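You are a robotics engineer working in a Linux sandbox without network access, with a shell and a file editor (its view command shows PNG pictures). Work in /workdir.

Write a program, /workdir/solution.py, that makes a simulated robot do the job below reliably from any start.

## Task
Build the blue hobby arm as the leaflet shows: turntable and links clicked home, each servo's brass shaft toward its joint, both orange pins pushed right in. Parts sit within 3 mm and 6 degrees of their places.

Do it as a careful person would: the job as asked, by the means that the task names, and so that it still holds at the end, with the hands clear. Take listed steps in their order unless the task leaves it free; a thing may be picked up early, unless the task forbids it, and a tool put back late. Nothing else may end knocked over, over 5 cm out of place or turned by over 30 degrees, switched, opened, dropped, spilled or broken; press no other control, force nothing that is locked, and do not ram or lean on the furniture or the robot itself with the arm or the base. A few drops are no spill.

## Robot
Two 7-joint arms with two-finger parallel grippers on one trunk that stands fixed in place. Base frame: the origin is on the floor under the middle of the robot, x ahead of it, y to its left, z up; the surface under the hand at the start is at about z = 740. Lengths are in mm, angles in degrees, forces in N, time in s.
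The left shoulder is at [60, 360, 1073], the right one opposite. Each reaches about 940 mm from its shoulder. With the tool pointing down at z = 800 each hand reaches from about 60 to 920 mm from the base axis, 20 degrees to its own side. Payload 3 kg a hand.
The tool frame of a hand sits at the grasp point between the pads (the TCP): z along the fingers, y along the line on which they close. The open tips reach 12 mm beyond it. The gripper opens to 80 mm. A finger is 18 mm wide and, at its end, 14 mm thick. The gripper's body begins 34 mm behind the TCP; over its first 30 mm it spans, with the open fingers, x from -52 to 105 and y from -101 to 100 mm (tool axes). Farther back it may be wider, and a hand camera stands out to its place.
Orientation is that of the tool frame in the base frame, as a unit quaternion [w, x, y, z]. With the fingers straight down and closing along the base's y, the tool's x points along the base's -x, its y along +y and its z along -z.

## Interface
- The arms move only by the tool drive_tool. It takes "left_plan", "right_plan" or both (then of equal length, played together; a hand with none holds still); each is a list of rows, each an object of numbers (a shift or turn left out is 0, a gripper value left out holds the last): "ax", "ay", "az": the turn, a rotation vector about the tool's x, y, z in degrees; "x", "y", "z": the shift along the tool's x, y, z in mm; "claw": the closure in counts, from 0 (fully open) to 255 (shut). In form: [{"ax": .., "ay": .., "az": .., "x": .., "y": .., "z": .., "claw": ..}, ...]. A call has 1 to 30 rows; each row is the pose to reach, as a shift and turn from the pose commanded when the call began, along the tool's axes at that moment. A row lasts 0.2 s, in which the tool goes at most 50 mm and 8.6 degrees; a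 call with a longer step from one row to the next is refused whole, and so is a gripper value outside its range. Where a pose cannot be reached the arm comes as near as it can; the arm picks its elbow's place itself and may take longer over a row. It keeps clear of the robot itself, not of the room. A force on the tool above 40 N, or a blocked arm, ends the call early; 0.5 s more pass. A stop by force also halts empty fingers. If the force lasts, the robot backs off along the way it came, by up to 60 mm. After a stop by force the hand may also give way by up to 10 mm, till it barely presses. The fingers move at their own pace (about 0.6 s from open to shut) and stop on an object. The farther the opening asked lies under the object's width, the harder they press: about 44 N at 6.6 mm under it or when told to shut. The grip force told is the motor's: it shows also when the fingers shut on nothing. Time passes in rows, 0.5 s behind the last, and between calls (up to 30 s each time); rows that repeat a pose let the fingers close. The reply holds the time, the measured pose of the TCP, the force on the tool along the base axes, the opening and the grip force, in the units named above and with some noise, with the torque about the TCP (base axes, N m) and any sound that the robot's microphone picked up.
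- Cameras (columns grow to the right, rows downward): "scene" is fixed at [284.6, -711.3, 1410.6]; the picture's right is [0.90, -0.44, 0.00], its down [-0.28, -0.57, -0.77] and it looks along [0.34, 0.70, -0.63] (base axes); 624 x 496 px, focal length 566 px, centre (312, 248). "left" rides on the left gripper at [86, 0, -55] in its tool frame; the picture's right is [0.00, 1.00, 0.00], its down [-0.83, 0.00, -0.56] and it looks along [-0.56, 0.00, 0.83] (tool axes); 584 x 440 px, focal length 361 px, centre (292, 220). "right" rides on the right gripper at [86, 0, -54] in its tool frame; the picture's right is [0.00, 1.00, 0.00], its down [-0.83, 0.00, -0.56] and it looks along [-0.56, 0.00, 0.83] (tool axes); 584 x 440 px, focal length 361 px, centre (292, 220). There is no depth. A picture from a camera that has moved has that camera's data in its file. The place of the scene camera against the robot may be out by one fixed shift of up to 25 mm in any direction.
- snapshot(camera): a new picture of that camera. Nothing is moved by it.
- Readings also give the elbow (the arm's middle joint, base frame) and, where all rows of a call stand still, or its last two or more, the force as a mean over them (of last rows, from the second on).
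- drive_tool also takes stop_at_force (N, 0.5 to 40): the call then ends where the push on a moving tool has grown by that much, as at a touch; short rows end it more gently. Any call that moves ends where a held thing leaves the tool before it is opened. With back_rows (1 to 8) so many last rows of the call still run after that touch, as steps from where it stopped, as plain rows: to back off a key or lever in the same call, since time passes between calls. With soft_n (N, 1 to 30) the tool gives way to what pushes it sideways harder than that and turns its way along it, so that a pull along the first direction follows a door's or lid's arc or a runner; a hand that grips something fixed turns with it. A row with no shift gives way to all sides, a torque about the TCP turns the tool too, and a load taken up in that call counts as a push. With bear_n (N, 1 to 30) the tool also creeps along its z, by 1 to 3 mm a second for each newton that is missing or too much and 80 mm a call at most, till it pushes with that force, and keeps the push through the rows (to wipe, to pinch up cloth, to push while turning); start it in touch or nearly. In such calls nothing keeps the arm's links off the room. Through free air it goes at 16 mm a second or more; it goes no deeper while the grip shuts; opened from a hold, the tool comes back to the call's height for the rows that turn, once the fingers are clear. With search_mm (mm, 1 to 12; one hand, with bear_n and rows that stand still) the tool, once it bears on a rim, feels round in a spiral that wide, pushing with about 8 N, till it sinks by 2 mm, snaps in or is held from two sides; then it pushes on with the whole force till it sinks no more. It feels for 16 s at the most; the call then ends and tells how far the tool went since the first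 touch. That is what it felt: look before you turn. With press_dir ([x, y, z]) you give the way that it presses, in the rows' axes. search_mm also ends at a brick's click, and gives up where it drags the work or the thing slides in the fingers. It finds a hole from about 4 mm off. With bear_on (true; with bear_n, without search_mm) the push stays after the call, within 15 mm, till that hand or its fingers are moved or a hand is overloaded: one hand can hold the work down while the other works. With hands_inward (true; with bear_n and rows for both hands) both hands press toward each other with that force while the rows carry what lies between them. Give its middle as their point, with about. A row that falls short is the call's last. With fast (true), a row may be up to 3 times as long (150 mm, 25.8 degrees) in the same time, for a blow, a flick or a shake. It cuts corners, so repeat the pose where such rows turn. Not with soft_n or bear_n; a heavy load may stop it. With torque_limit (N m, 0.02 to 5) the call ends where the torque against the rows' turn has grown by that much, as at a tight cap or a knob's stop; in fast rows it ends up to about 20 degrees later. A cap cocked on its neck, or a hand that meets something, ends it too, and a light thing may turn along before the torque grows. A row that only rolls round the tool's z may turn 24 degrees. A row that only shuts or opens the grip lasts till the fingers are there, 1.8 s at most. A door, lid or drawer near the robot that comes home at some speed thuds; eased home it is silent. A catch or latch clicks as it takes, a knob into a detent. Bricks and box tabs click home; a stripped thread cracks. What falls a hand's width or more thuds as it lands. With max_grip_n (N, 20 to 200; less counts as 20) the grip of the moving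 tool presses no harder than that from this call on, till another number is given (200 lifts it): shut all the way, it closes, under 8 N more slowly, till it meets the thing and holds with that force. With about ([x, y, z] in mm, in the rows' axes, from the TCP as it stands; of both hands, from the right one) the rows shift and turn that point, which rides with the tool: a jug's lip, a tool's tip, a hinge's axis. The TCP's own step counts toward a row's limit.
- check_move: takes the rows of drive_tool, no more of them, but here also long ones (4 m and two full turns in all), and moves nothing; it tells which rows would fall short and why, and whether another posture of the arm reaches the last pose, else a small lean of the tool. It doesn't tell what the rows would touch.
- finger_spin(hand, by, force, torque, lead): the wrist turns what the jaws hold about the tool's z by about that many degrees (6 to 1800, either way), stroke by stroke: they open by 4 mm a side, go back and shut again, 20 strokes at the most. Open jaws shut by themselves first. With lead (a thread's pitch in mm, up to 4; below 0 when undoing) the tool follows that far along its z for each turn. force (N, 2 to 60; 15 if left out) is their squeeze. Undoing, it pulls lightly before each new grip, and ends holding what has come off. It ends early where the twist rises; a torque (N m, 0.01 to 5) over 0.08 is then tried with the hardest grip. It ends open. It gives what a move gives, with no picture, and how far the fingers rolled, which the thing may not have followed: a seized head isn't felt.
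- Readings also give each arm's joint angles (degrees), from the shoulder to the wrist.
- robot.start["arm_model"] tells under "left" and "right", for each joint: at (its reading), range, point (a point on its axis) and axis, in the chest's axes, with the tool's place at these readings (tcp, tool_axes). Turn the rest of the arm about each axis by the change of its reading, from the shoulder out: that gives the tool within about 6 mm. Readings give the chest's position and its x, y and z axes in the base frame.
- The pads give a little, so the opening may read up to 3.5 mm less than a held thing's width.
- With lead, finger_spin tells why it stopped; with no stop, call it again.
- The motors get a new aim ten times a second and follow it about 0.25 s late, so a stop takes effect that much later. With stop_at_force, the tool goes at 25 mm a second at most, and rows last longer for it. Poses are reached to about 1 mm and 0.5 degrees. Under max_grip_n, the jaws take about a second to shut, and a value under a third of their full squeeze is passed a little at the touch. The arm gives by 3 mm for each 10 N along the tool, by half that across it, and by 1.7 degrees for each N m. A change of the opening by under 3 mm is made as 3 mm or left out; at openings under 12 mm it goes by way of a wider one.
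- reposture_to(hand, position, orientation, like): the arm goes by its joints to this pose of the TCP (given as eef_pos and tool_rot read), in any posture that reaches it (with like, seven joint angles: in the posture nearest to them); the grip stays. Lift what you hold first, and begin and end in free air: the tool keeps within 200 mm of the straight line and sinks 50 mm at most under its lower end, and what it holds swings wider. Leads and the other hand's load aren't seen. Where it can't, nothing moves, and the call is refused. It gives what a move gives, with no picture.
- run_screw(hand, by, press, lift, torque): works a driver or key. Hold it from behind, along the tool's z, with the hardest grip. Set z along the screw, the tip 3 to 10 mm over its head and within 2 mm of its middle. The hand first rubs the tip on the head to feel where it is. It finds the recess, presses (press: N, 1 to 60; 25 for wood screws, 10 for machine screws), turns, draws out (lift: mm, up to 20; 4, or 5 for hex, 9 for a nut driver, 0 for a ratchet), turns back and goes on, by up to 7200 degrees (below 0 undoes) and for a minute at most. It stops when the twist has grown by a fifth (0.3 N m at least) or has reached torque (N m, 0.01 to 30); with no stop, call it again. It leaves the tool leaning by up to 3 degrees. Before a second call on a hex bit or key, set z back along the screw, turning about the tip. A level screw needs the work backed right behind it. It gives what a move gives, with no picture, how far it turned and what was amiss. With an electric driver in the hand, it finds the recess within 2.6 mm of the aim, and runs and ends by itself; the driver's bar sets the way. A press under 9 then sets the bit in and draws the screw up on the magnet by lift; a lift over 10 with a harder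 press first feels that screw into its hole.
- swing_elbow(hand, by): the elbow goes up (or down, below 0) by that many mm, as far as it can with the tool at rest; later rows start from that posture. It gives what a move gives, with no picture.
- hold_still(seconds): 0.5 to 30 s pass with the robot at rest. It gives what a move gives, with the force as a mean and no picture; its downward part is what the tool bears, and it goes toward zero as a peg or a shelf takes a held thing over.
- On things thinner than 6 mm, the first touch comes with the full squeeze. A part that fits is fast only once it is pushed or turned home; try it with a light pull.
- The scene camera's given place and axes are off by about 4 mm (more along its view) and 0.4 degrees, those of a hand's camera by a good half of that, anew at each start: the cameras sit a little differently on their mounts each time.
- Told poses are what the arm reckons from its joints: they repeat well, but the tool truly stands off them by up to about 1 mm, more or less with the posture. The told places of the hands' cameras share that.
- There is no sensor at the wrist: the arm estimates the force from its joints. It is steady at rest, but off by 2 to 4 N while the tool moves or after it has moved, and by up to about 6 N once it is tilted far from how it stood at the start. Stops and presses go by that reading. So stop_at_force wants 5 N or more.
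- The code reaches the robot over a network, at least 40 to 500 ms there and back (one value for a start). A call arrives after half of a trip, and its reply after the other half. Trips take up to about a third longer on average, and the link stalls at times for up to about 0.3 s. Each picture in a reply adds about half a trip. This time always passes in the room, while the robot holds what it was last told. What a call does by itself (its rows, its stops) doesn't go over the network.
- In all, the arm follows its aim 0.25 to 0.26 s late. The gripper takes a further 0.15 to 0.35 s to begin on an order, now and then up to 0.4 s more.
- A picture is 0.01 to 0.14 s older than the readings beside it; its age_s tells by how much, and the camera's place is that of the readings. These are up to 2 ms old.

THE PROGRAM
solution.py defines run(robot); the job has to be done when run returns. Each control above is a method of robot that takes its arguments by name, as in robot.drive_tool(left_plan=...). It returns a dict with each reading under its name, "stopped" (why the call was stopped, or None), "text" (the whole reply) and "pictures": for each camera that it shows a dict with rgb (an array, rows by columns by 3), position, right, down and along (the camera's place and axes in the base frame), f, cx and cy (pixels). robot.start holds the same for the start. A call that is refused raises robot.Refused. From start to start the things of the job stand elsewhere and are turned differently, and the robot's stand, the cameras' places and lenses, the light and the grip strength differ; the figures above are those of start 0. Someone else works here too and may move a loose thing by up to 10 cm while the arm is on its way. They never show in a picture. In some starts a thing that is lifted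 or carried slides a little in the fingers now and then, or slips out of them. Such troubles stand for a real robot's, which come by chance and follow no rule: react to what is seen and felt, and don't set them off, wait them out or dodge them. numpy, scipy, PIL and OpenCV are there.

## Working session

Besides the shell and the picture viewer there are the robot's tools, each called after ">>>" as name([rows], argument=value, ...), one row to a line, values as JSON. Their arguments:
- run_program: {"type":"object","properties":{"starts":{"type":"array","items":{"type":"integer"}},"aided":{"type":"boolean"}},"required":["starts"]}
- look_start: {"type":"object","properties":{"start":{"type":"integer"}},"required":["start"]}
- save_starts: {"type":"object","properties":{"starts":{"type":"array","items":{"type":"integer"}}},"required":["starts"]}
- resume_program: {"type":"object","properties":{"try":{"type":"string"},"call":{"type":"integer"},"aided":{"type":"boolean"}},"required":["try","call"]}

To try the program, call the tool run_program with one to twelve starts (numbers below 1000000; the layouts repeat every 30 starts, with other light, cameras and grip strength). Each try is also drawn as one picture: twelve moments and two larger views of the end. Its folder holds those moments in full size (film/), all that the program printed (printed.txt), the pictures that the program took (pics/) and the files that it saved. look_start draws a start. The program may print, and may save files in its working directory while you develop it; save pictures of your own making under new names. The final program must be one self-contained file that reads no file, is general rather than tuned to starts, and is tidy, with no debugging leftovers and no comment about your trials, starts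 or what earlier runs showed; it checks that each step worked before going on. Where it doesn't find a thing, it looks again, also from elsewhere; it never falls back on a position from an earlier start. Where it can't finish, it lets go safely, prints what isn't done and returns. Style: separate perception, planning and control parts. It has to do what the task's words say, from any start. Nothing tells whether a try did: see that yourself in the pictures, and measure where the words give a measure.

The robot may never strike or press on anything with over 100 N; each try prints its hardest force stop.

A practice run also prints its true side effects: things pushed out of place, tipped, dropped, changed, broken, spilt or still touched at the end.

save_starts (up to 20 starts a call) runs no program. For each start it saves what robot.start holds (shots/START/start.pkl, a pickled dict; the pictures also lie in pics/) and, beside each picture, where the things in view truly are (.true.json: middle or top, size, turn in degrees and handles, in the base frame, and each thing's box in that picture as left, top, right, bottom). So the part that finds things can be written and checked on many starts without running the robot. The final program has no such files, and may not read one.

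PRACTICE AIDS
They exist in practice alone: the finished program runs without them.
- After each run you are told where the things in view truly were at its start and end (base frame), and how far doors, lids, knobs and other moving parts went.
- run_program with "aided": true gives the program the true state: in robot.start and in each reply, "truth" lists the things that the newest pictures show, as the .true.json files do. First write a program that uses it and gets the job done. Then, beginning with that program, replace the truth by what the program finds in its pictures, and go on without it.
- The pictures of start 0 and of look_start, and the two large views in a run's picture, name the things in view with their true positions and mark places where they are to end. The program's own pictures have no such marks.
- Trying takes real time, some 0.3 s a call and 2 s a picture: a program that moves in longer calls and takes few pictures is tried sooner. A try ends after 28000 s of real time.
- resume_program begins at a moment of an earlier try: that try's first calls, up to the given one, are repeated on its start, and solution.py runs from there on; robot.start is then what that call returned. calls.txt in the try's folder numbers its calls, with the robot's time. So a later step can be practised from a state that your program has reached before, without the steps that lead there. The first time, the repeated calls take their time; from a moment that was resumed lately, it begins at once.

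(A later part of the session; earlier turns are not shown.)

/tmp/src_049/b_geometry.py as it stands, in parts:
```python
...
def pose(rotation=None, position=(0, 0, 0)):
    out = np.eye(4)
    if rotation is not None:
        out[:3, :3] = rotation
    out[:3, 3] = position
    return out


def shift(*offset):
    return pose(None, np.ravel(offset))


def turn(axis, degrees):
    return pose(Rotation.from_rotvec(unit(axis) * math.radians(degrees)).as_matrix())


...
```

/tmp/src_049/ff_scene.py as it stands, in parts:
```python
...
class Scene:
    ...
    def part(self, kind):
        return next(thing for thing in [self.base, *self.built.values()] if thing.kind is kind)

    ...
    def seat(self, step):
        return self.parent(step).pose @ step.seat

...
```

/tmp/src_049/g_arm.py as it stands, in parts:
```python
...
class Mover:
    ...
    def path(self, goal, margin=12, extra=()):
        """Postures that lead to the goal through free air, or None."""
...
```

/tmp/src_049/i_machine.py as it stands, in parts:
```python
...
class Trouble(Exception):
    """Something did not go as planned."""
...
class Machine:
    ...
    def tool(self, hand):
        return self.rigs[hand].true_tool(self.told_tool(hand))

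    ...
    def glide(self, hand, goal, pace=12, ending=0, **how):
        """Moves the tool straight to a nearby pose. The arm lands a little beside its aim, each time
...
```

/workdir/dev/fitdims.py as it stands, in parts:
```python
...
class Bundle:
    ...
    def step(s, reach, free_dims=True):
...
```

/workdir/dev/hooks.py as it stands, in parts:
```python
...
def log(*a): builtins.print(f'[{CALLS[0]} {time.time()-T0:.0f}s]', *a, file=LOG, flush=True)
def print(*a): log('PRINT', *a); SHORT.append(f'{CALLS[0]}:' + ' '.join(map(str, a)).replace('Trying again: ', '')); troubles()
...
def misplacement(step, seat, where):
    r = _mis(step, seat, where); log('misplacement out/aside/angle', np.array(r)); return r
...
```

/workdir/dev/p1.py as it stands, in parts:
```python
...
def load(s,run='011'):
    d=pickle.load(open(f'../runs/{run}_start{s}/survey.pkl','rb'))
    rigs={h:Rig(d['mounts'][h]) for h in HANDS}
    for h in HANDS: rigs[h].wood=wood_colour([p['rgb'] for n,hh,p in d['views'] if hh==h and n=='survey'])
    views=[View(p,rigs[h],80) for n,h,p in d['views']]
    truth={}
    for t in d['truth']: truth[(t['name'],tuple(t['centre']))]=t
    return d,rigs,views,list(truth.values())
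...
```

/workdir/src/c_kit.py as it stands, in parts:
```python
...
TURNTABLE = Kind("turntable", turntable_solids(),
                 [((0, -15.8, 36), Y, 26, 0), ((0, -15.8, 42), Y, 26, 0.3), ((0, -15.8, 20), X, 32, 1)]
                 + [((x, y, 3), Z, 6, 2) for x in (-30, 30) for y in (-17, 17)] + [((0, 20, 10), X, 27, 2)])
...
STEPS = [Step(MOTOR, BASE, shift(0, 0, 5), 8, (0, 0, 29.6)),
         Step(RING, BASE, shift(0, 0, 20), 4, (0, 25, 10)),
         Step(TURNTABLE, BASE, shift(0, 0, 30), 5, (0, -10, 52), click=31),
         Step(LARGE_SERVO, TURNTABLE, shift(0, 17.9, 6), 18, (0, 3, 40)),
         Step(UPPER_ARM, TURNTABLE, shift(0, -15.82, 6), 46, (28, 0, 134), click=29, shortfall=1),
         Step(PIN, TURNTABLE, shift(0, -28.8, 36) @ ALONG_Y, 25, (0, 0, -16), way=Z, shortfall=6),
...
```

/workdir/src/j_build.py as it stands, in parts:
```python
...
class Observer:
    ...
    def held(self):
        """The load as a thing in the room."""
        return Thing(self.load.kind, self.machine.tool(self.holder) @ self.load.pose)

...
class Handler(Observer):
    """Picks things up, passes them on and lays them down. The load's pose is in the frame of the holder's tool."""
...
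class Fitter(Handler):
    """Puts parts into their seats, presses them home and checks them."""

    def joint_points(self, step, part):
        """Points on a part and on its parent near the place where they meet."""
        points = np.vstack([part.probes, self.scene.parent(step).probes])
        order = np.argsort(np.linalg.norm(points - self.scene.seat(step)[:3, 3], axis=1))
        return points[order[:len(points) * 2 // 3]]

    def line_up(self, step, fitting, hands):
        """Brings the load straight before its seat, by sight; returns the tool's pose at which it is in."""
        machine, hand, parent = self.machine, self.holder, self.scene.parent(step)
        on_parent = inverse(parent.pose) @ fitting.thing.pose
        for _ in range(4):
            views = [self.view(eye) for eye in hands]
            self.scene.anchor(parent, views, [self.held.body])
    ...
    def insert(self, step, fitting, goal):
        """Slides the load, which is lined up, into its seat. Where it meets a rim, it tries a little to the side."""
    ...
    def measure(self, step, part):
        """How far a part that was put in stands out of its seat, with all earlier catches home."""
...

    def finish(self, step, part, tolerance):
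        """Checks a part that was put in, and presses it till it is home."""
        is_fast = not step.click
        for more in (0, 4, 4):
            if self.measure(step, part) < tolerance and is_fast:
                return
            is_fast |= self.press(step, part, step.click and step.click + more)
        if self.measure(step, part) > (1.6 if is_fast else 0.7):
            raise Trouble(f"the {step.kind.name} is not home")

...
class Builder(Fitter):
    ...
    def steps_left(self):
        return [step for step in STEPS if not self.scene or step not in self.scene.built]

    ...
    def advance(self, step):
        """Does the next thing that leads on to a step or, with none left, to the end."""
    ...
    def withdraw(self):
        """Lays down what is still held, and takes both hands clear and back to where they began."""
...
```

```bash
cd /workdir; ls runs/063_start152 | head -40; sed -n 168,180p runs/063_start152/calls.txt | cut -c1-400; cat dev/mk.sh; cat dev/hooks.py
```

```text
calls.txt
clutter.pkl
cp056.pkl
cp069.pkl
cp103.pkl
cp114.pkl
cp141.pkl
cp153.pkl
cp210.pkl
cp222.pkl
cp259.pkl
cp271.pkl
cp288.pkl
cp385.pkl
cp404.pkl
cp474.pkl
cp493.pkl
cp500.pkl
cp514.pkl
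cp528.pkl
cp633.pkl
cp651.pkl
cp728.pkl
cp742.pkl
cp789.pkl
cp803.pkl
cp842.pkl
cp854.pkl
cp892.pkl
cp912.pkl
cp953.pkl
film
film.png
log.txt
o062_review.jpg
o065_review.jpg
o075_jaws.jpg
o103_measure.jpg
o107_review.jpg
o110_review.jpg
168 335.4 s drive_tool
169 336.6 s drive_tool
170 337.8 s drive_tool
171 339.1 s drive_tool
172 340.3 s drive_tool
173 341.5 s drive_tool
174 343.1 s drive_tool
175 346.9 s drive_tool
176 348.9 s reposture_to
177 351.7 s reposture_to
178 353.7 s reposture_to
179 355.7 s reposture_to
180 355.8 s snapshot
#!/bin/bash
# usage: mk.sh [python lines appended]
cd /workdir; cat src/*.py dev/hooks.py > solution.py; for l in "$@"; do echo "$l" >> solution.py; done; python3 -m py_compile solution.py && wc -l solution.py


# ---------------------------------------------------------------- dev hooks
import pickle, time, os, traceback, builtins
from PIL import Image
KINDS = {k.name: k for k in list(globals().values()) if isinstance(k, Kind)}
LOG = open('log.txt', 'w'); CALLS = [0]; T0 = time.time(); SHORT = []; NPIC = [0]; BUILDER = [None]
np.set_printoptions(precision=2, suppress=True, linewidth=200)
def log(*a): builtins.print(f'[{CALLS[0]} {time.time()-T0:.0f}s]', *a, file=LOG, flush=True)
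def print(*a): log('PRINT', *a); SHORT.append(f'{CALLS[0]}:' + ' '.join(map(str, a)).replace('Trying again: ', '')); troubles()
NTROUBLE = [0]; MAX_TROUBLES = 99
def troubles():
    NTROUBLE[0] += 1
    if NTROUBLE[0] >= MAX_TROUBLES: raise KeyboardInterrupt
def tilt(T): return round(math.degrees(math.acos(np.clip(-T[2, 2], -1, 1))))
def wrap(cls, name, after=None, before=None):
    f = getattr(cls, name)
    def g(self, *a, **k):
        if before: before(self, *a, **k)
        r = f(self, *a, **k)
        if after: after(self, r, *a, **k)
        return r
    setattr(cls, name, g)
def _call(self, r, control, **k):
    CALLS[0] += 1
    if control == 'snapshot': return
    h = k.get('hand') or ('left' if 'left_plan' in k else 'right')
    extra = [l for l in r['text'].split('\n') if not l.startswith(('time_s', 'left', 'right', 'chest'))]
    if control == 'drive_tool' or extra or r['stopped']:
        log('   ', control[:5], h[0], {a: b for a, b in k.items() if a in ('stop_at_force', 'bear_n', 'search_mm')}, r[h + '_eef_pos'], 'F', r[h + '_ft_force'], 'w', r[h + '_grip_width'], '|'.join(extra).replace('the force on the tool changed by as much as was asked','TOUCH').replace('the commanded pose is now the measured one','')[:260])
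wrap(Machine, 'call', _call)
_plain_call = Machine.call
def _logged_call(self, control, **k):
    try: return _plain_call(self, control, **k)
    except Trouble as t: log('REFUSED', str(t)[:400]); raise
Machine.call = _logged_call
def overlay(name, views, items, bodies):
    ims = []
    for v in views:
        im = cv2.resize((255 * (v.rgb / 255.) ** 0.8).astype(np.uint8), None, fx=1.5, fy=1.5, interpolation=cv2.INTER_CUBIC)
        for (kind, where), col in zip(items, ((255, 0, 0), (0, 255, 0), (255, 255, 0))):
            p, _ = v.lines(kind.shape, where, bodies + [(k.shape, w) for k, w in items if w is not where])
            for u, w in ((v.project(apply(where, p))[0] + .5) * 1.5 - .5): cv2.circle(im, (round(u), round(w)), 0, col, -1)
        ims.append(im[::-1, ::-1])
    if ims: Image.fromarray(np.hstack(ims)).save(f'o{CALLS[0]:03d}_{name}.jpg', quality=88)
def mtext(m): return 'None' if m is None else f'sup {m.support:.2f} {[round(float(s.support()),2) for s in m.sightings]} like {m.likeness:.2f} n {m.lines} wob {[np.abs(s.wobble[:3]).max().round(1).item() for s in m.sightings]}'
def delta(a, b, c): return (step_between(a, b, c) * [1, 1, 1, 57.3, 57.3, 57.3]).round(1).tolist()
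OLD = {}
def _review(self, m, thing, views):
    log('review', thing.kind.name, mtext(m), delta(OLD['p'], thing.pose, thing.centre)); overlay('review', views, [(thing.kind, thing.pose)], self.bodies(thing))
wrap(Scene, 'review', _review, lambda self, thing, views: OLD.update(p=thing.pose))
wrap(Scene, 'anchor', lambda self, m, parent, views, bodies: (log('anchor', parent.kind.name, mtext(m), delta(OLD['p'], parent.pose, parent.centre)), OLD.update(parent=parent)), lambda self, parent, *a: OLD.update(p=parent.pose))
def _jaws(self, m, load, views, wobble):
    log('in_jaws', mtext(m), delta(OLD['p'], load.pose, np.zeros(3))); par = OLD.get('parent') or self.base
    overlay('jaws', views, [(load.kind, m.pose), (par.kind, par.pose)], self.bodies(par))
wrap(Scene, 'in_jaws', _jaws, lambda self, load, *a: OLD.update(p=load.pose))
wrap(Scene, 'search', lambda self, t, kind, *a: log('search', kind.name, t and ((t.centre - self.base.centre).round(), t.pose[2, :3])))
_mis = misplacement
def misplacement(step, seat, where):
    r = _mis(step, seat, where); log('misplacement out/aside/angle', np.array(r)); return r
def _measure(self, out, step, part, views):
    par = self.parent(step); overlay('measure', views, [(part.kind, part.pose), (par.kind, par.pose)], self.bodies(par, part))
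    if out is None: log('NOT SEEN IN SEAT')
wrap(Scene, 'standing_out', _measure)
def acc(a): return f'{a.arm.hand} grip {a.grip.tool[:3,3].round()} w{a.grip.width}{" ROUGH"*a.grip.is_rough} tilt {tilt(a.tool)} open {a.opening} cost {a.cost:.1f}+{a.extra:.1f} at {a.tool[:3,3].round(1)}'
wrap(Handler, 'grasp', None, lambda self, thing, pick, views: log('GRASP', thing.kind.name, acc(pick)))
wrap(Fitter, 'fit', None, lambda self, step, f: log('FIT', step.kind.name, acc(f)))
wrap(Builder, 'line_up', lambda self, g, *a: log('goal', (shift(self.machine.rigs[self.holder].offset) @ g)[:3, 3].round(1)))
wrap(Builder, 'press', None, lambda self, step, part, f: log('PRESS', step.kind.name))
wrap(Builder, 'click_again', None, lambda self: self.machine.popped and (log('CLICK AGAIN'), SHORT.append('RECLICK')))
wrap(Builder, 'poke', lambda self, t, hand, *a: log('poke', hand, None if t is None else (tilt(t), t[:3, 3].round(1))))
wrap(Handler, 'lay_down', None, lambda self: (log('LAY DOWN'), SHORT.append('lay ' + self.load.kind.name)))
wrap(Handler, 'hand_over', None, lambda self, h: (log('HANDOVER', acc(h.taker), h.where[:3, 3].round()), SHORT.append('handover')))
def state(b):
    sc = b.scene
    return dict(start={k: v for k, v in b.machine.robot.start.items() if k not in ('truth',)}, rigs={h: r.__dict__ for h, r in b.machine.rigs.items()},
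                things=[(t.kind.name, t.pose) for t in sc.things], built={STEPS.index(s): sc.things.index(t) for s, t in sc.built.items()}, good=sc.good, readings={k: v for k, v in b.machine.readings.items() if k not in ('pictures', 'truth')},
                load=b.load and (b.holder, b.load.kind.name, b.load.pose, b.grip.width, b.grip.is_rough), in_the_way=[sc.things.index(t) for t in b.in_the_way if t in sc.things], last_seen={k.name: v for k, v in b.last_seen.items()})
def checkpoint(b, *a, **k):
    st = state(b); st['start'] = OLD.setdefault('start', {k: v for k, v in st['start'].items() if k != 'pictures'}); st['clutter'] = OLD['clutter']
    pickle.dump(st, open(f'cp{CALLS[0]:03d}.pkl', 'wb')); log('CHECKPOINT')
def _survey(self, views):
    views = OLD.pop('views')
    c = dict(self.scene.clutter.__dict__); c['distance'] = np.minimum(c['distance'], 1e4).astype(np.float16)
    pickle.dump(c, open('clutter.pkl', 'wb')); OLD['clutter'] = os.path.abspath('clutter.pkl'); checkpoint(self)
    log('base', self.scene.base.pose[:3, 3], 'good', self.scene.good, 'missing', [k.name for k in self.scene.missing()], 'views', len(views))
    if SAVE_VIEWS: pickle.dump([(v.rgb, v.focal, v.centre, v.told_tool, v.opening, [h for h in HANDS if self.machine.rigs[h] is v.rig][0]) for v in views], open('views.pkl', 'wb'))
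wrap(Observer, 'survey', _survey)
wrap(Builder, 'advance', None, checkpoint)
wrap(Builder, 'crowded', lambda self, r: log('crowded', [t.kind.name for t in r]))
def restore(b, path):
    import glob
    st = pickle.load(open(path, 'rb')); sc = b.scene = Scene.__new__(Scene); b.unseen = None
    sc.things = [Thing(KINDS[n], p) for n, p in st['things']]; sc.base = sc.things[0]; sc.built = {STEPS[s]: sc.things[i] for s, i in (st['built'].items() if isinstance(st['built'], dict) else enumerate(st['built'][1:]))}; sc.good = st['good']
    cl = st['clutter'] if os.path.exists(st['clutter']) else os.path.join(os.path.dirname(path), 'clutter.pkl')
    sc.clutter = Clutter.__new__(Clutter); sc.clutter.__dict__ = pickle.load(open(cl, 'rb')); sc.clutter.distance = sc.clutter.distance.astype(np.float32)
    OLD['clutter'], OLD['start'] = os.path.abspath(cl), st['start']
    for h in HANDS: b.machine.rigs[h].__dict__ = st['rigs'][h]
    if st['load']: b.take(st['load'][0], KINDS[st['load'][1]], Grip(inverse(st['load'][2]), st['load'][3], 0, *st['load'][4:]))
    b.in_the_way = [sc.things[i] for i in st.get('in_the_way', [])]
    b.last_seen = {KINDS[n]: v for n, v in st['last_seen'].items()}
    return st
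_run = run
def run(robot):
    try:
        if RESUME:
            st = pickle.load(open(RESUME, 'rb')); CALLS[0] = int(os.path.basename(RESUME)[2:-4])
            b = Builder.__new__(Builder); now = dict(robot.start)
            class R:
                start = {**st['start'], **now, 'arm_model': st['start']['arm_model'], 'chest position': st['start']['chest position'],
                         'pictures': {h: dict(right=X, down=Y, along=Z, position=X) for h in HANDS}}
                def __getattr__(self, n): return getattr(robot, n)
            Builder.__init__(b, R()); restore(b, RESUME)
            EXPERIMENT(b) if EXPERIMENT else (b.assemble(), b.withdraw())
        elif ONLY_SURVEY: Builder(robot).survey()
        else: _run(robot)
    except KeyboardInterrupt: pass
    except Exception:
        log(traceback.format_exc()); SHORT.append(traceback.format_exc()[-200:])
    builtins.print(f'{CALLS[0]} calls {time.time()-T0:.0f}s;', '; '.join(SHORT)[-900:])
RESUME = EXPERIMENT = None; ONLY_SURVEY = SAVE_VIEWS = False
wrap(Scene, 'straightening', lambda self, m, kind: log('straighten', round(math.degrees(math.atan2(m[1, 0], m[0, 0])), 1)))
def _creep(self, r, hand, goal, way, limit, unloaded):
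    off = (goal - self.tool(hand))[:3, 3]; log('CREEP', f'{off @ way:.1f}/{np.linalg.norm(across(off, way)):.1f}', (self.force(hand) - unloaded).round(1).tolist(), 'snap' * r[1])
wrap(Machine, 'creep', _creep)

_plain_build = Builder.build
def _build(self):
    try: _plain_build(self)
    except Trouble: raise
    except Exception: log(traceback.format_exc()); SHORT.append(traceback.format_exc()[-200:]); raise
Builder.build = _build

wrap(Scene, 'map_clutter', None, lambda self, views: OLD.update(views=views))
def _heard(self, r, control, **k):
    for l in r['text'].split('\n'):
        if l.startswith('heard') and l != 'heard: snap': SHORT.append(f'{CALLS[0]}:{l[7:]}')
wrap(Machine, 'call', _heard)
```

```bash
cd /workdir; grep -h "FIT turntable" runs/0[3-6]*/log.txt | sed -E 's/\[[0-9]+ [0-9]+s\]//g' | awk '{$NF="";$(NF-1)="";$(NF-2)="";print}' | sed -E 's/cost.*//' | sort | uniq -c | sort -rn | head -30; grep -A26 "FIT turntable" runs/039_start21/log.txt | head -40
```

```text
     53 FIT turntable left grip [ 0. -16. 39.] w26 tilt 0 open 40 
      5 FIT turntable right grip [ 0. -16. 39.] w26 tilt 0 open 40 
      5 FIT turntable left grip [ -1. -16. 38.] w26 tilt 30 open 40 
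      3 FIT turntable right grip [ 1. -16. 38.] w26 tilt 20 open 40 
      3 FIT turntable left grip [ 0. -15. 26.] w32 tilt 10 open 46 
      3 FIT turntable left grip [ -1. -16. 38.] w26 tilt 20 open 40 
      1 FIT turntable right grip [ 0. -16. 39.] w26 tilt 10 open 40 
[215 637s] FIT turntable left grip [  0. -16.  39.] w26 tilt 0 open 40 cost 0.1+0.2 at [654.6  63.6 808.6]
[220 645s] anchor base sup 0.80 [0.87, 0.72] like 0.85 n 463 wob [0.1, 0.3] [-0.0, 0.0, 0.0, -0.0, -0.0, -0.0]
[220 645s] in_jaws sup 0.75 [0.8, 0.7] like 0.94 n 1204 wob [0.0, 0.0] [-0.2, 0.1, 0.3, 0.4, -0.1, 0.0]
[220 645s] misplacement out/aside/angle [19.58  1.45  0.51]
[220 645s] goal [654.   64.2 808.9]
[221 646s]     drive l {} [653.3, 63.0, 824.7] F [0.4, 1.9, -0.5] w 25.7 
[222 647s]     drive l {} [653.7, 64.3, 821.1] F [0.0, 0.6, 0.5] w 25.7 
[223 648s]     drive l {} [654.0, 64.2, 819.7] F [0.7, 0.7, 0.2] w 25.7 
[224 649s]     drive l {} [653.9, 64.3, 818.6] F [0.8, 0.9, 0.6] w 25.7 
[225 649s]     drive l {} [654.0, 64.3, 817.7] F [0.8, 0.7, 1.2] w 25.7 
[226 650s]     drive l {} [654.0, 64.0, 816.3] F [0.8, 0.3, 1.4] w 25.7 
[227 651s]     drive l {} [654.0, 64.2, 815.4] F [0.9, 0.5, 1.2] w 25.7 
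[228 651s]     drive l {} [654.1, 64.5, 814.1] F [0.7, -0.3, 1.5] w 25.7 
[229 652s]     drive l {} [654.0, 64.3, 812.4] F [1.0, -0.1, 2.0] w 25.7 
[230 653s]     drive l {} [653.9, 64.3, 811.3] F [1.1, 0.3, 2.2] w 25.7 
[231 653s]     drive l {} [653.8, 64.3, 810.2] F [0.5, -0.3, 2.0] w 25.7 
[232 654s]     drive l {} [653.8, 64.3, 810.2] F [0.5, -0.3, 2.1] w 25.7 
[233 655s]     drive l {} [653.9, 64.2, 810.0] F [0.6, -0.5, 4.4] w 25.7 
[234 655s]     drive l {} [653.9, 64.2, 810.0] F [0.1, -0.2, 5.1] w 25.7 
[235 656s]     drive l {} [654.0, 64.2, 809.9] F [-0.5, 0.0, 7.0] w 25.7 
[235 656s] CREEP 1.0/0.0 [-0.5, -0.6, 6.5] 
[236 657s]     drive l {} [653.9, 64.2, 810.0] F [0.1, -0.1, 2.3] w 39.8 
[237 658s]     drive l {'stop_at_force': 12} [654.2, 63.9, 862.7] F [0.1, 0.1, -2.0] w 39.8 
[244 666s] anchor base sup 0.83 [0.82, 0.87] like 0.76 n 514 wob [0.5, 0.6] [-0.0, 0.0, 0.0, 0.0, -0.0, 0.0]
[244 667s] misplacement out/aside/angle [1.51 0.31 1.48]
[244 667s] PRESS turntable
[245 670s]     drive l {} [675.7, 70.1, 852.1] F [-0.3, 0.5, 0.2] w 0.0 
```

```bash
cd /workdir; cp -r src /tmp/src_063; python3 - <<'EOF'
import sys; sys.path.insert(0,'dev'); from ed import *
sub('src/j_build.py', '''    """Puts parts into their seats, presses them home and checks them."""

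''', '''    """Puts parts into their seats, presses them home and checks them."""

    def __init__(self, robot):
        super().__init__(robot)
        self.allowed_skew = 1.0

''')
sub('src/j_build.py', '''    def finish(self, step, part, tolerance):
        """Checks a part that was put in, and presses it till it is home."""
        is_fast = not step.click
        for more in (0, 4, 4):
            if self.measure(step, part) < tolerance and is_fast:
                return
''', '''    def check_heading(self, step, part):
        """The catch keeps the turntable as it is turned, and the whole arm points with it. So one that has turned
        before it is home has to be set anew; each time, a little more is put up with."""
        out, _, angle = misplacement(step, self.scene.seat(step), part.pose)
        if step.kind is TURNTABLE and out > 1 and angle > self.allowed_skew:
            self.allowed_skew *= 1.4
            raise Trouble("the turntable has turned")

    def finish(self, step, part, tolerance):
        """Checks a part that was put in, and presses it till it is home."""
        is_fast = not step.click
        for more in (0, 4, 4):
            if self.measure(step, part) < tolerance and is_fast:
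                return
            self.check_heading(step, part)
''')
EOF
cat dev/exp4.py | head -60; cat > dev/exp5.py <<'EOF'
def twist_test(b):
    done = []
    plain = Handler.release
    def release(self, access):
        if self.load.kind is TURNTABLE and not done:
            done.append(1); m = self.machine; c = self.held.pose[:3, 3]
            m.glide(self.holder, shift(c) @ turn(Z, TWIST) @ shift(-c) @ m.tool(self.holder), 1)
            log('TWISTED')
        return plain(self, access)
    Handler.release = release
    n = 0
    while STEPS[3] in b.steps_left and n < 14:
        n += 1
        try: b.advance(b.steps_left[0])
        except Trouble as t: print(f'Trying again: {t}.')
    b.withdraw()
TWIST = 3
EOF
dev/mk.sh "$(cat dev/exp5.py)" "MAX_TROUBLES=8" "RESUME='/workdir/runs/063_start152/cp153.pkl'" "EXPERIMENT=twist_test"
```

```text
def sabotage(b, way_on_part, button, limit=16, n=10):
    m, step = b.machine, STEPS[n]
    part = b.scene.built[step]
    way = part.pose[:3, :3] @ np.array(way_on_part, float)
    b.park('left')
    touches = b.planner.touches(Mover(m.arms['right'], b.space(part), m.arms['right'].home, 0), part, np.array([button], float), way, 2)
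    touch = b.poke('right', touches, way)
    with b.steadied(step, 'right', [touch]):
        for before in (14, 8, 3): m.glide('right', slid(touch, -before * way), 4)
        un, gone = m.force('right'), np.zeros(3)
        for _ in range(25):
            m.nudge('right', 0.8 * way); gone += 0.8 * way
            if m.popped or -(m.force('right') - un) @ way > limit: break
        SHORT.append('|')
        m.nudge('right', -gone); m.glide('right', slid(touch, -30 * way), 6)
def report(b):
    built = b.scene.built
    for step in [s for s in STEPS if s.click]:
        views = b.close_views(b.joint_points(step, built[step]), 2, 170, [])
        out = b.scene.standing_out(step, built[step], views)
        log('OUT', step.kind.name, out); SHORT.append(f'{step.kind.name} {out}')
2997 solution.py
```

>>> resume_program(try="063_start152", call=153)

```text
start 152: the program ran to its end; ended at 571 s after 158 calls; force stops 0; side effects: none; picture: runs/064_start152/film.png
truly, at the start (base frame, mm): base motor middle [674.0, 278.0, 755.0], turned 89.0 degrees; ring bearing middle [607.0, 220.0, 745.0], turned -90.0 degrees; large servo middle [767.0, 144.0, 760.0], turned 14.0 degrees; small servo middle [524.0, 27.0, 752.0], turned -10.0 degrees; gripper palm middle [548.0, -277.0, 756.0], turned 4.0 degrees; gripper finger middle [566.0, 74.0, 749.0], turned 142.0 degrees; gripper finger middle [549.0, -98.0, 749.0], turned -156.0 degrees; joint pin middle [644.0, -24.0, 748.0], turned -75.0 degrees; joint pin middle [582.0, 12.0, 748.0], turned -60.0 degrees; turntable middle [851.0, 222.0, 766.0], turned 82.0 degrees; upper arm link middle [854.0, 96.0, 759.0], turned 13.0 degrees; forearm link middle [851.0, -119.0, 750.0], turned -88.0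 degrees; finger stand middle [665.0, -205.0, 747.0], turned -90.0 degrees; screw pack middle [655.0, 495.0, 748.0], turned -98.0 degrees; link stand middle [808.0, -111.0, 753.0], turned -103.0 degrees; target cup middle [645.0, -360.0, 762.0], turned 90.0 degrees
truly, at the end (base frame, mm): ring bearing middle [720.0, 65.0, 765.0], turned -80.0 degrees; large servo middle [738.0, 65.0, 796.0], turned -90.0 degrees; small servo middle [524.0, 27.0, 752.0], turned -10.0 degrees; gripper palm middle [548.0, -277.0, 756.0], turned 4.0 degrees; gripper finger middle [566.0, 74.0, 749.0], turned 142.0 degrees; gripper finger middle [549.0, -98.0, 749.0], turned -156.0 degrees; joint pin middle [644.0, -24.0, 748.0], turned -75.0 degrees; joint pin middle [582.0, 12.0, 748.0], turned -60.0 degrees; turntable middle [720.0, 65.0, 796.0], turned -90.0 degrees; upper arm link middle [854.0, 96.0, 759.0], turned 13.0 degrees; forearm link middle [851.0, -119.0, 750.0], turned -88.0 degrees; finger stand middle [665.0, -205.0, 747.0], turned -90.0 degrees; screw pack middle [655.0, 495.0, 748.0], turned -98.0 degrees; link stand middle [808.0, -111.0, 753.0], turned -103.0 degrees; target cup middle [645.0, -360.0, 762.0], turned 90.0 degrees; target cup middle [755.0, -360.0, 762.0], turned 90.0 degrees
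truly, parts that move: white spares box right front ear turns from 90 (shut) to 0 (open) degrees: -0 at the start, -0 to -0 on the way, -0 at the end; white spares box right side turns from 90 (shut) to 0 (open) degrees: -0 at the start, -0 to -0 on the way, -0 at the end
311 calls 186s; 186:the turntable has turned.
```

```bash
cd /workdir; grep -v "drive [lr]" runs/064_start152/log.txt | cut -c1-170
```

```text
[153 67s] CHECKPOINT
[153 67s] FIT turntable left grip [ -0. -15.  26.] w32 tilt 10 open 46 cost 0.3+0.5 at [705.6  65.3 796.5]
[159 77s] anchor base sup 0.78 [0.78, 0.77] like 0.83 n 462 wob [0.0, 0.1] [-0.0, -0.0, 0.0, -0.0, 0.0, -0.0]
[159 77s] in_jaws sup 0.73 [0.77, 0.69] like 1.00 n 1002 wob [0.0, 0.0] [0.1, 0.4, 0.3, 0.1, 0.1, -0.3]
[159 77s] misplacement out/aside/angle [19.2   0.88  0.34]
[159 77s] goal [704.9  65.2 796.8]
[175 87s] CREEP 1.5/0.4 [-3.0, 3.4, 6.6] 
[176 89s] TWISTED
[186 96s] anchor base sup 0.79 [0.8, 0.77] like 0.81 n 585 wob [0.4, 0.2] [0.0, 0.0, 0.0, 0.0, -0.0, 0.0]
[186 97s] misplacement out/aside/angle [1.55 0.53 5.87]
[186 97s] misplacement out/aside/angle [1.55 0.53 5.87]
[186 97s] PRINT Trying again: the turntable has turned.
[186 97s] CHECKPOINT
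[191 101s] review turntable sup 0.82 [0.76, 0.88] like 0.99 n 1331 wob [0.4, 0.4] [-0.2, 0.2, -0.4, 0.1, 0.2, -0.1]
[191 101s] misplacement out/aside/angle [1.11 0.75 5.76]
[191 104s] GRASP turntable left grip [  0. -16.  39.] w26 tilt 0 open 40 cost 0.2+0.2 at [704.1  64.3 809.7]
[195 106s] review turntable sup 0.78 [0.76, 0.87, 0.72] like 0.98 n 2083 wob [0.3, 0.6, 0.3] [0.1, 0.1, 0.2, 0.0, -0.0, 0.1]
[199 109s] CHECKPOINT
[199 109s] FIT turntable left grip [  0. -16.  39.] w26 tilt 0 open 40 cost 0.2+0.2 at [704.4  65.3 808.6]
[204 115s] anchor base sup 0.80 [0.84, 0.76] like 0.85 n 490 wob [0.2, 0.2] [0.0, -0.0, 0.0, -0.0, -0.0, 0.0]
[204 115s] in_jaws sup 0.73 [0.77, 0.67] like 0.95 n 1177 wob [0.1, 0.1] [-1.0, 0.5, 0.3, 0.3, 0.0, 0.1]
[204 115s] misplacement out/aside/angle [19.65  0.22  0.27]
[204 115s] goal [704.4  65.6 808.9]
[219 125s] CREEP 1.5/0.4 [-0.3, -0.2, 6.3] 
[228 132s] anchor base sup 0.81 [0.85, 0.79] like 0.79 n 635 wob [0.5, 0.6] [0.0, 0.0, -0.0, -0.0, 0.0, -0.0]
[228 133s] misplacement out/aside/angle [1.52 0.25 0.19]
[228 133s] misplacement out/aside/angle [1.52 0.25 0.19]
[228 133s] PRESS turntable
[231 136s] poke left (0, array([710.4,  65.1, 835.2]))
[232 137s] anchor base sup 0.84 [0.84] like 0.95 n 186 wob [0.4] [0.0, 0.0, 0.0, 0.0, -0.0, 0.0]
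[248 143s] CREEP 7.1/1.1 [-5.1, 2.9, 19.7] snap
[257 149s] anchor base sup 0.82 [0.86, 0.79] like 0.82 n 622 wob [0.2, 0.5] [0.0, 0.0, -0.0, -0.0, 0.0, 0.0]
[257 150s] misplacement out/aside/angle [0.35 0.11 0.28]
[257 150s] CHECKPOINT
[262 155s] review large servo sup 0.78 [0.85, 0.72] like 0.86 n 473 wob [0.3, 0.3] [0.2, 0.1, 0.1, -0.2, -0.2, -0.1]
[262 155s] misplacement out/aside/angle [-36.21  83.36 103.59]
[262 156s] GRASP large servo left grip [ 0.  2. 32.] w20 tilt 10 open 34 cost 0.2+0.2 at [767.1 145.4 771.9]
[265 157s] review large servo sup 0.80 [0.84, 0.71, 0.86] like 0.82 n 663 wob [0.3, 0.3, 0.3] [-0.1, 0.0, -0.1, 0.1, 0.2, 0.1]
[269 160s] CHECKPOINT
[269 160s] FIT large servo left grip [ 0.  2. 32.] w20 tilt 10 open 34 cost 0.3+0.4 at [739.5  65.2 808. ]
[275 166s] anchor turntable sup 0.75 [0.79, 0.71] like 0.98 n 682 wob [0.3, 0.2] [0.2, -0.0, -0.1, -0.1, -0.1, 0.1]
[275 166s] in_jaws sup 0.72 [0.76, 0.7] like 0.71 n 305 wob [0.0, 0.0] [-0.4, 0.4, -0.1, 0.4, 0.0, 0.1]
[275 166s] misplacement out/aside/angle [33.08  0.34  0.3 ]
[275 166s] goal [740.   65.2 807.9]
[299 177s] CREEP 0.2/0.2 [-0.7, 0.4, 1.2] 
[307 184s] anchor turntable sup 0.79 [0.82, 0.76] like 0.99 n 1201 wob [0.3, 0.3] [0.1, 0.3, 0.2, -0.2, -0.0, 0.1]
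[307 184s] misplacement out/aside/angle [-0.01  0.32  0.76]
```

```bash
cd /workdir; cat src/*.py > solution.py; python3 -m py_compile solution.py; awk 'length>120' solution.py | wc -l; wc -l solution.py; python3 -m pyflakes solution.py 2>&1 | head; grep -n "open(\|pickle\|truth\|start [0-9]" solution.py | head; cp -r src /tmp/src_065
```

```text
0
2839 solution.py
python3.13: No module named pyflakes
```

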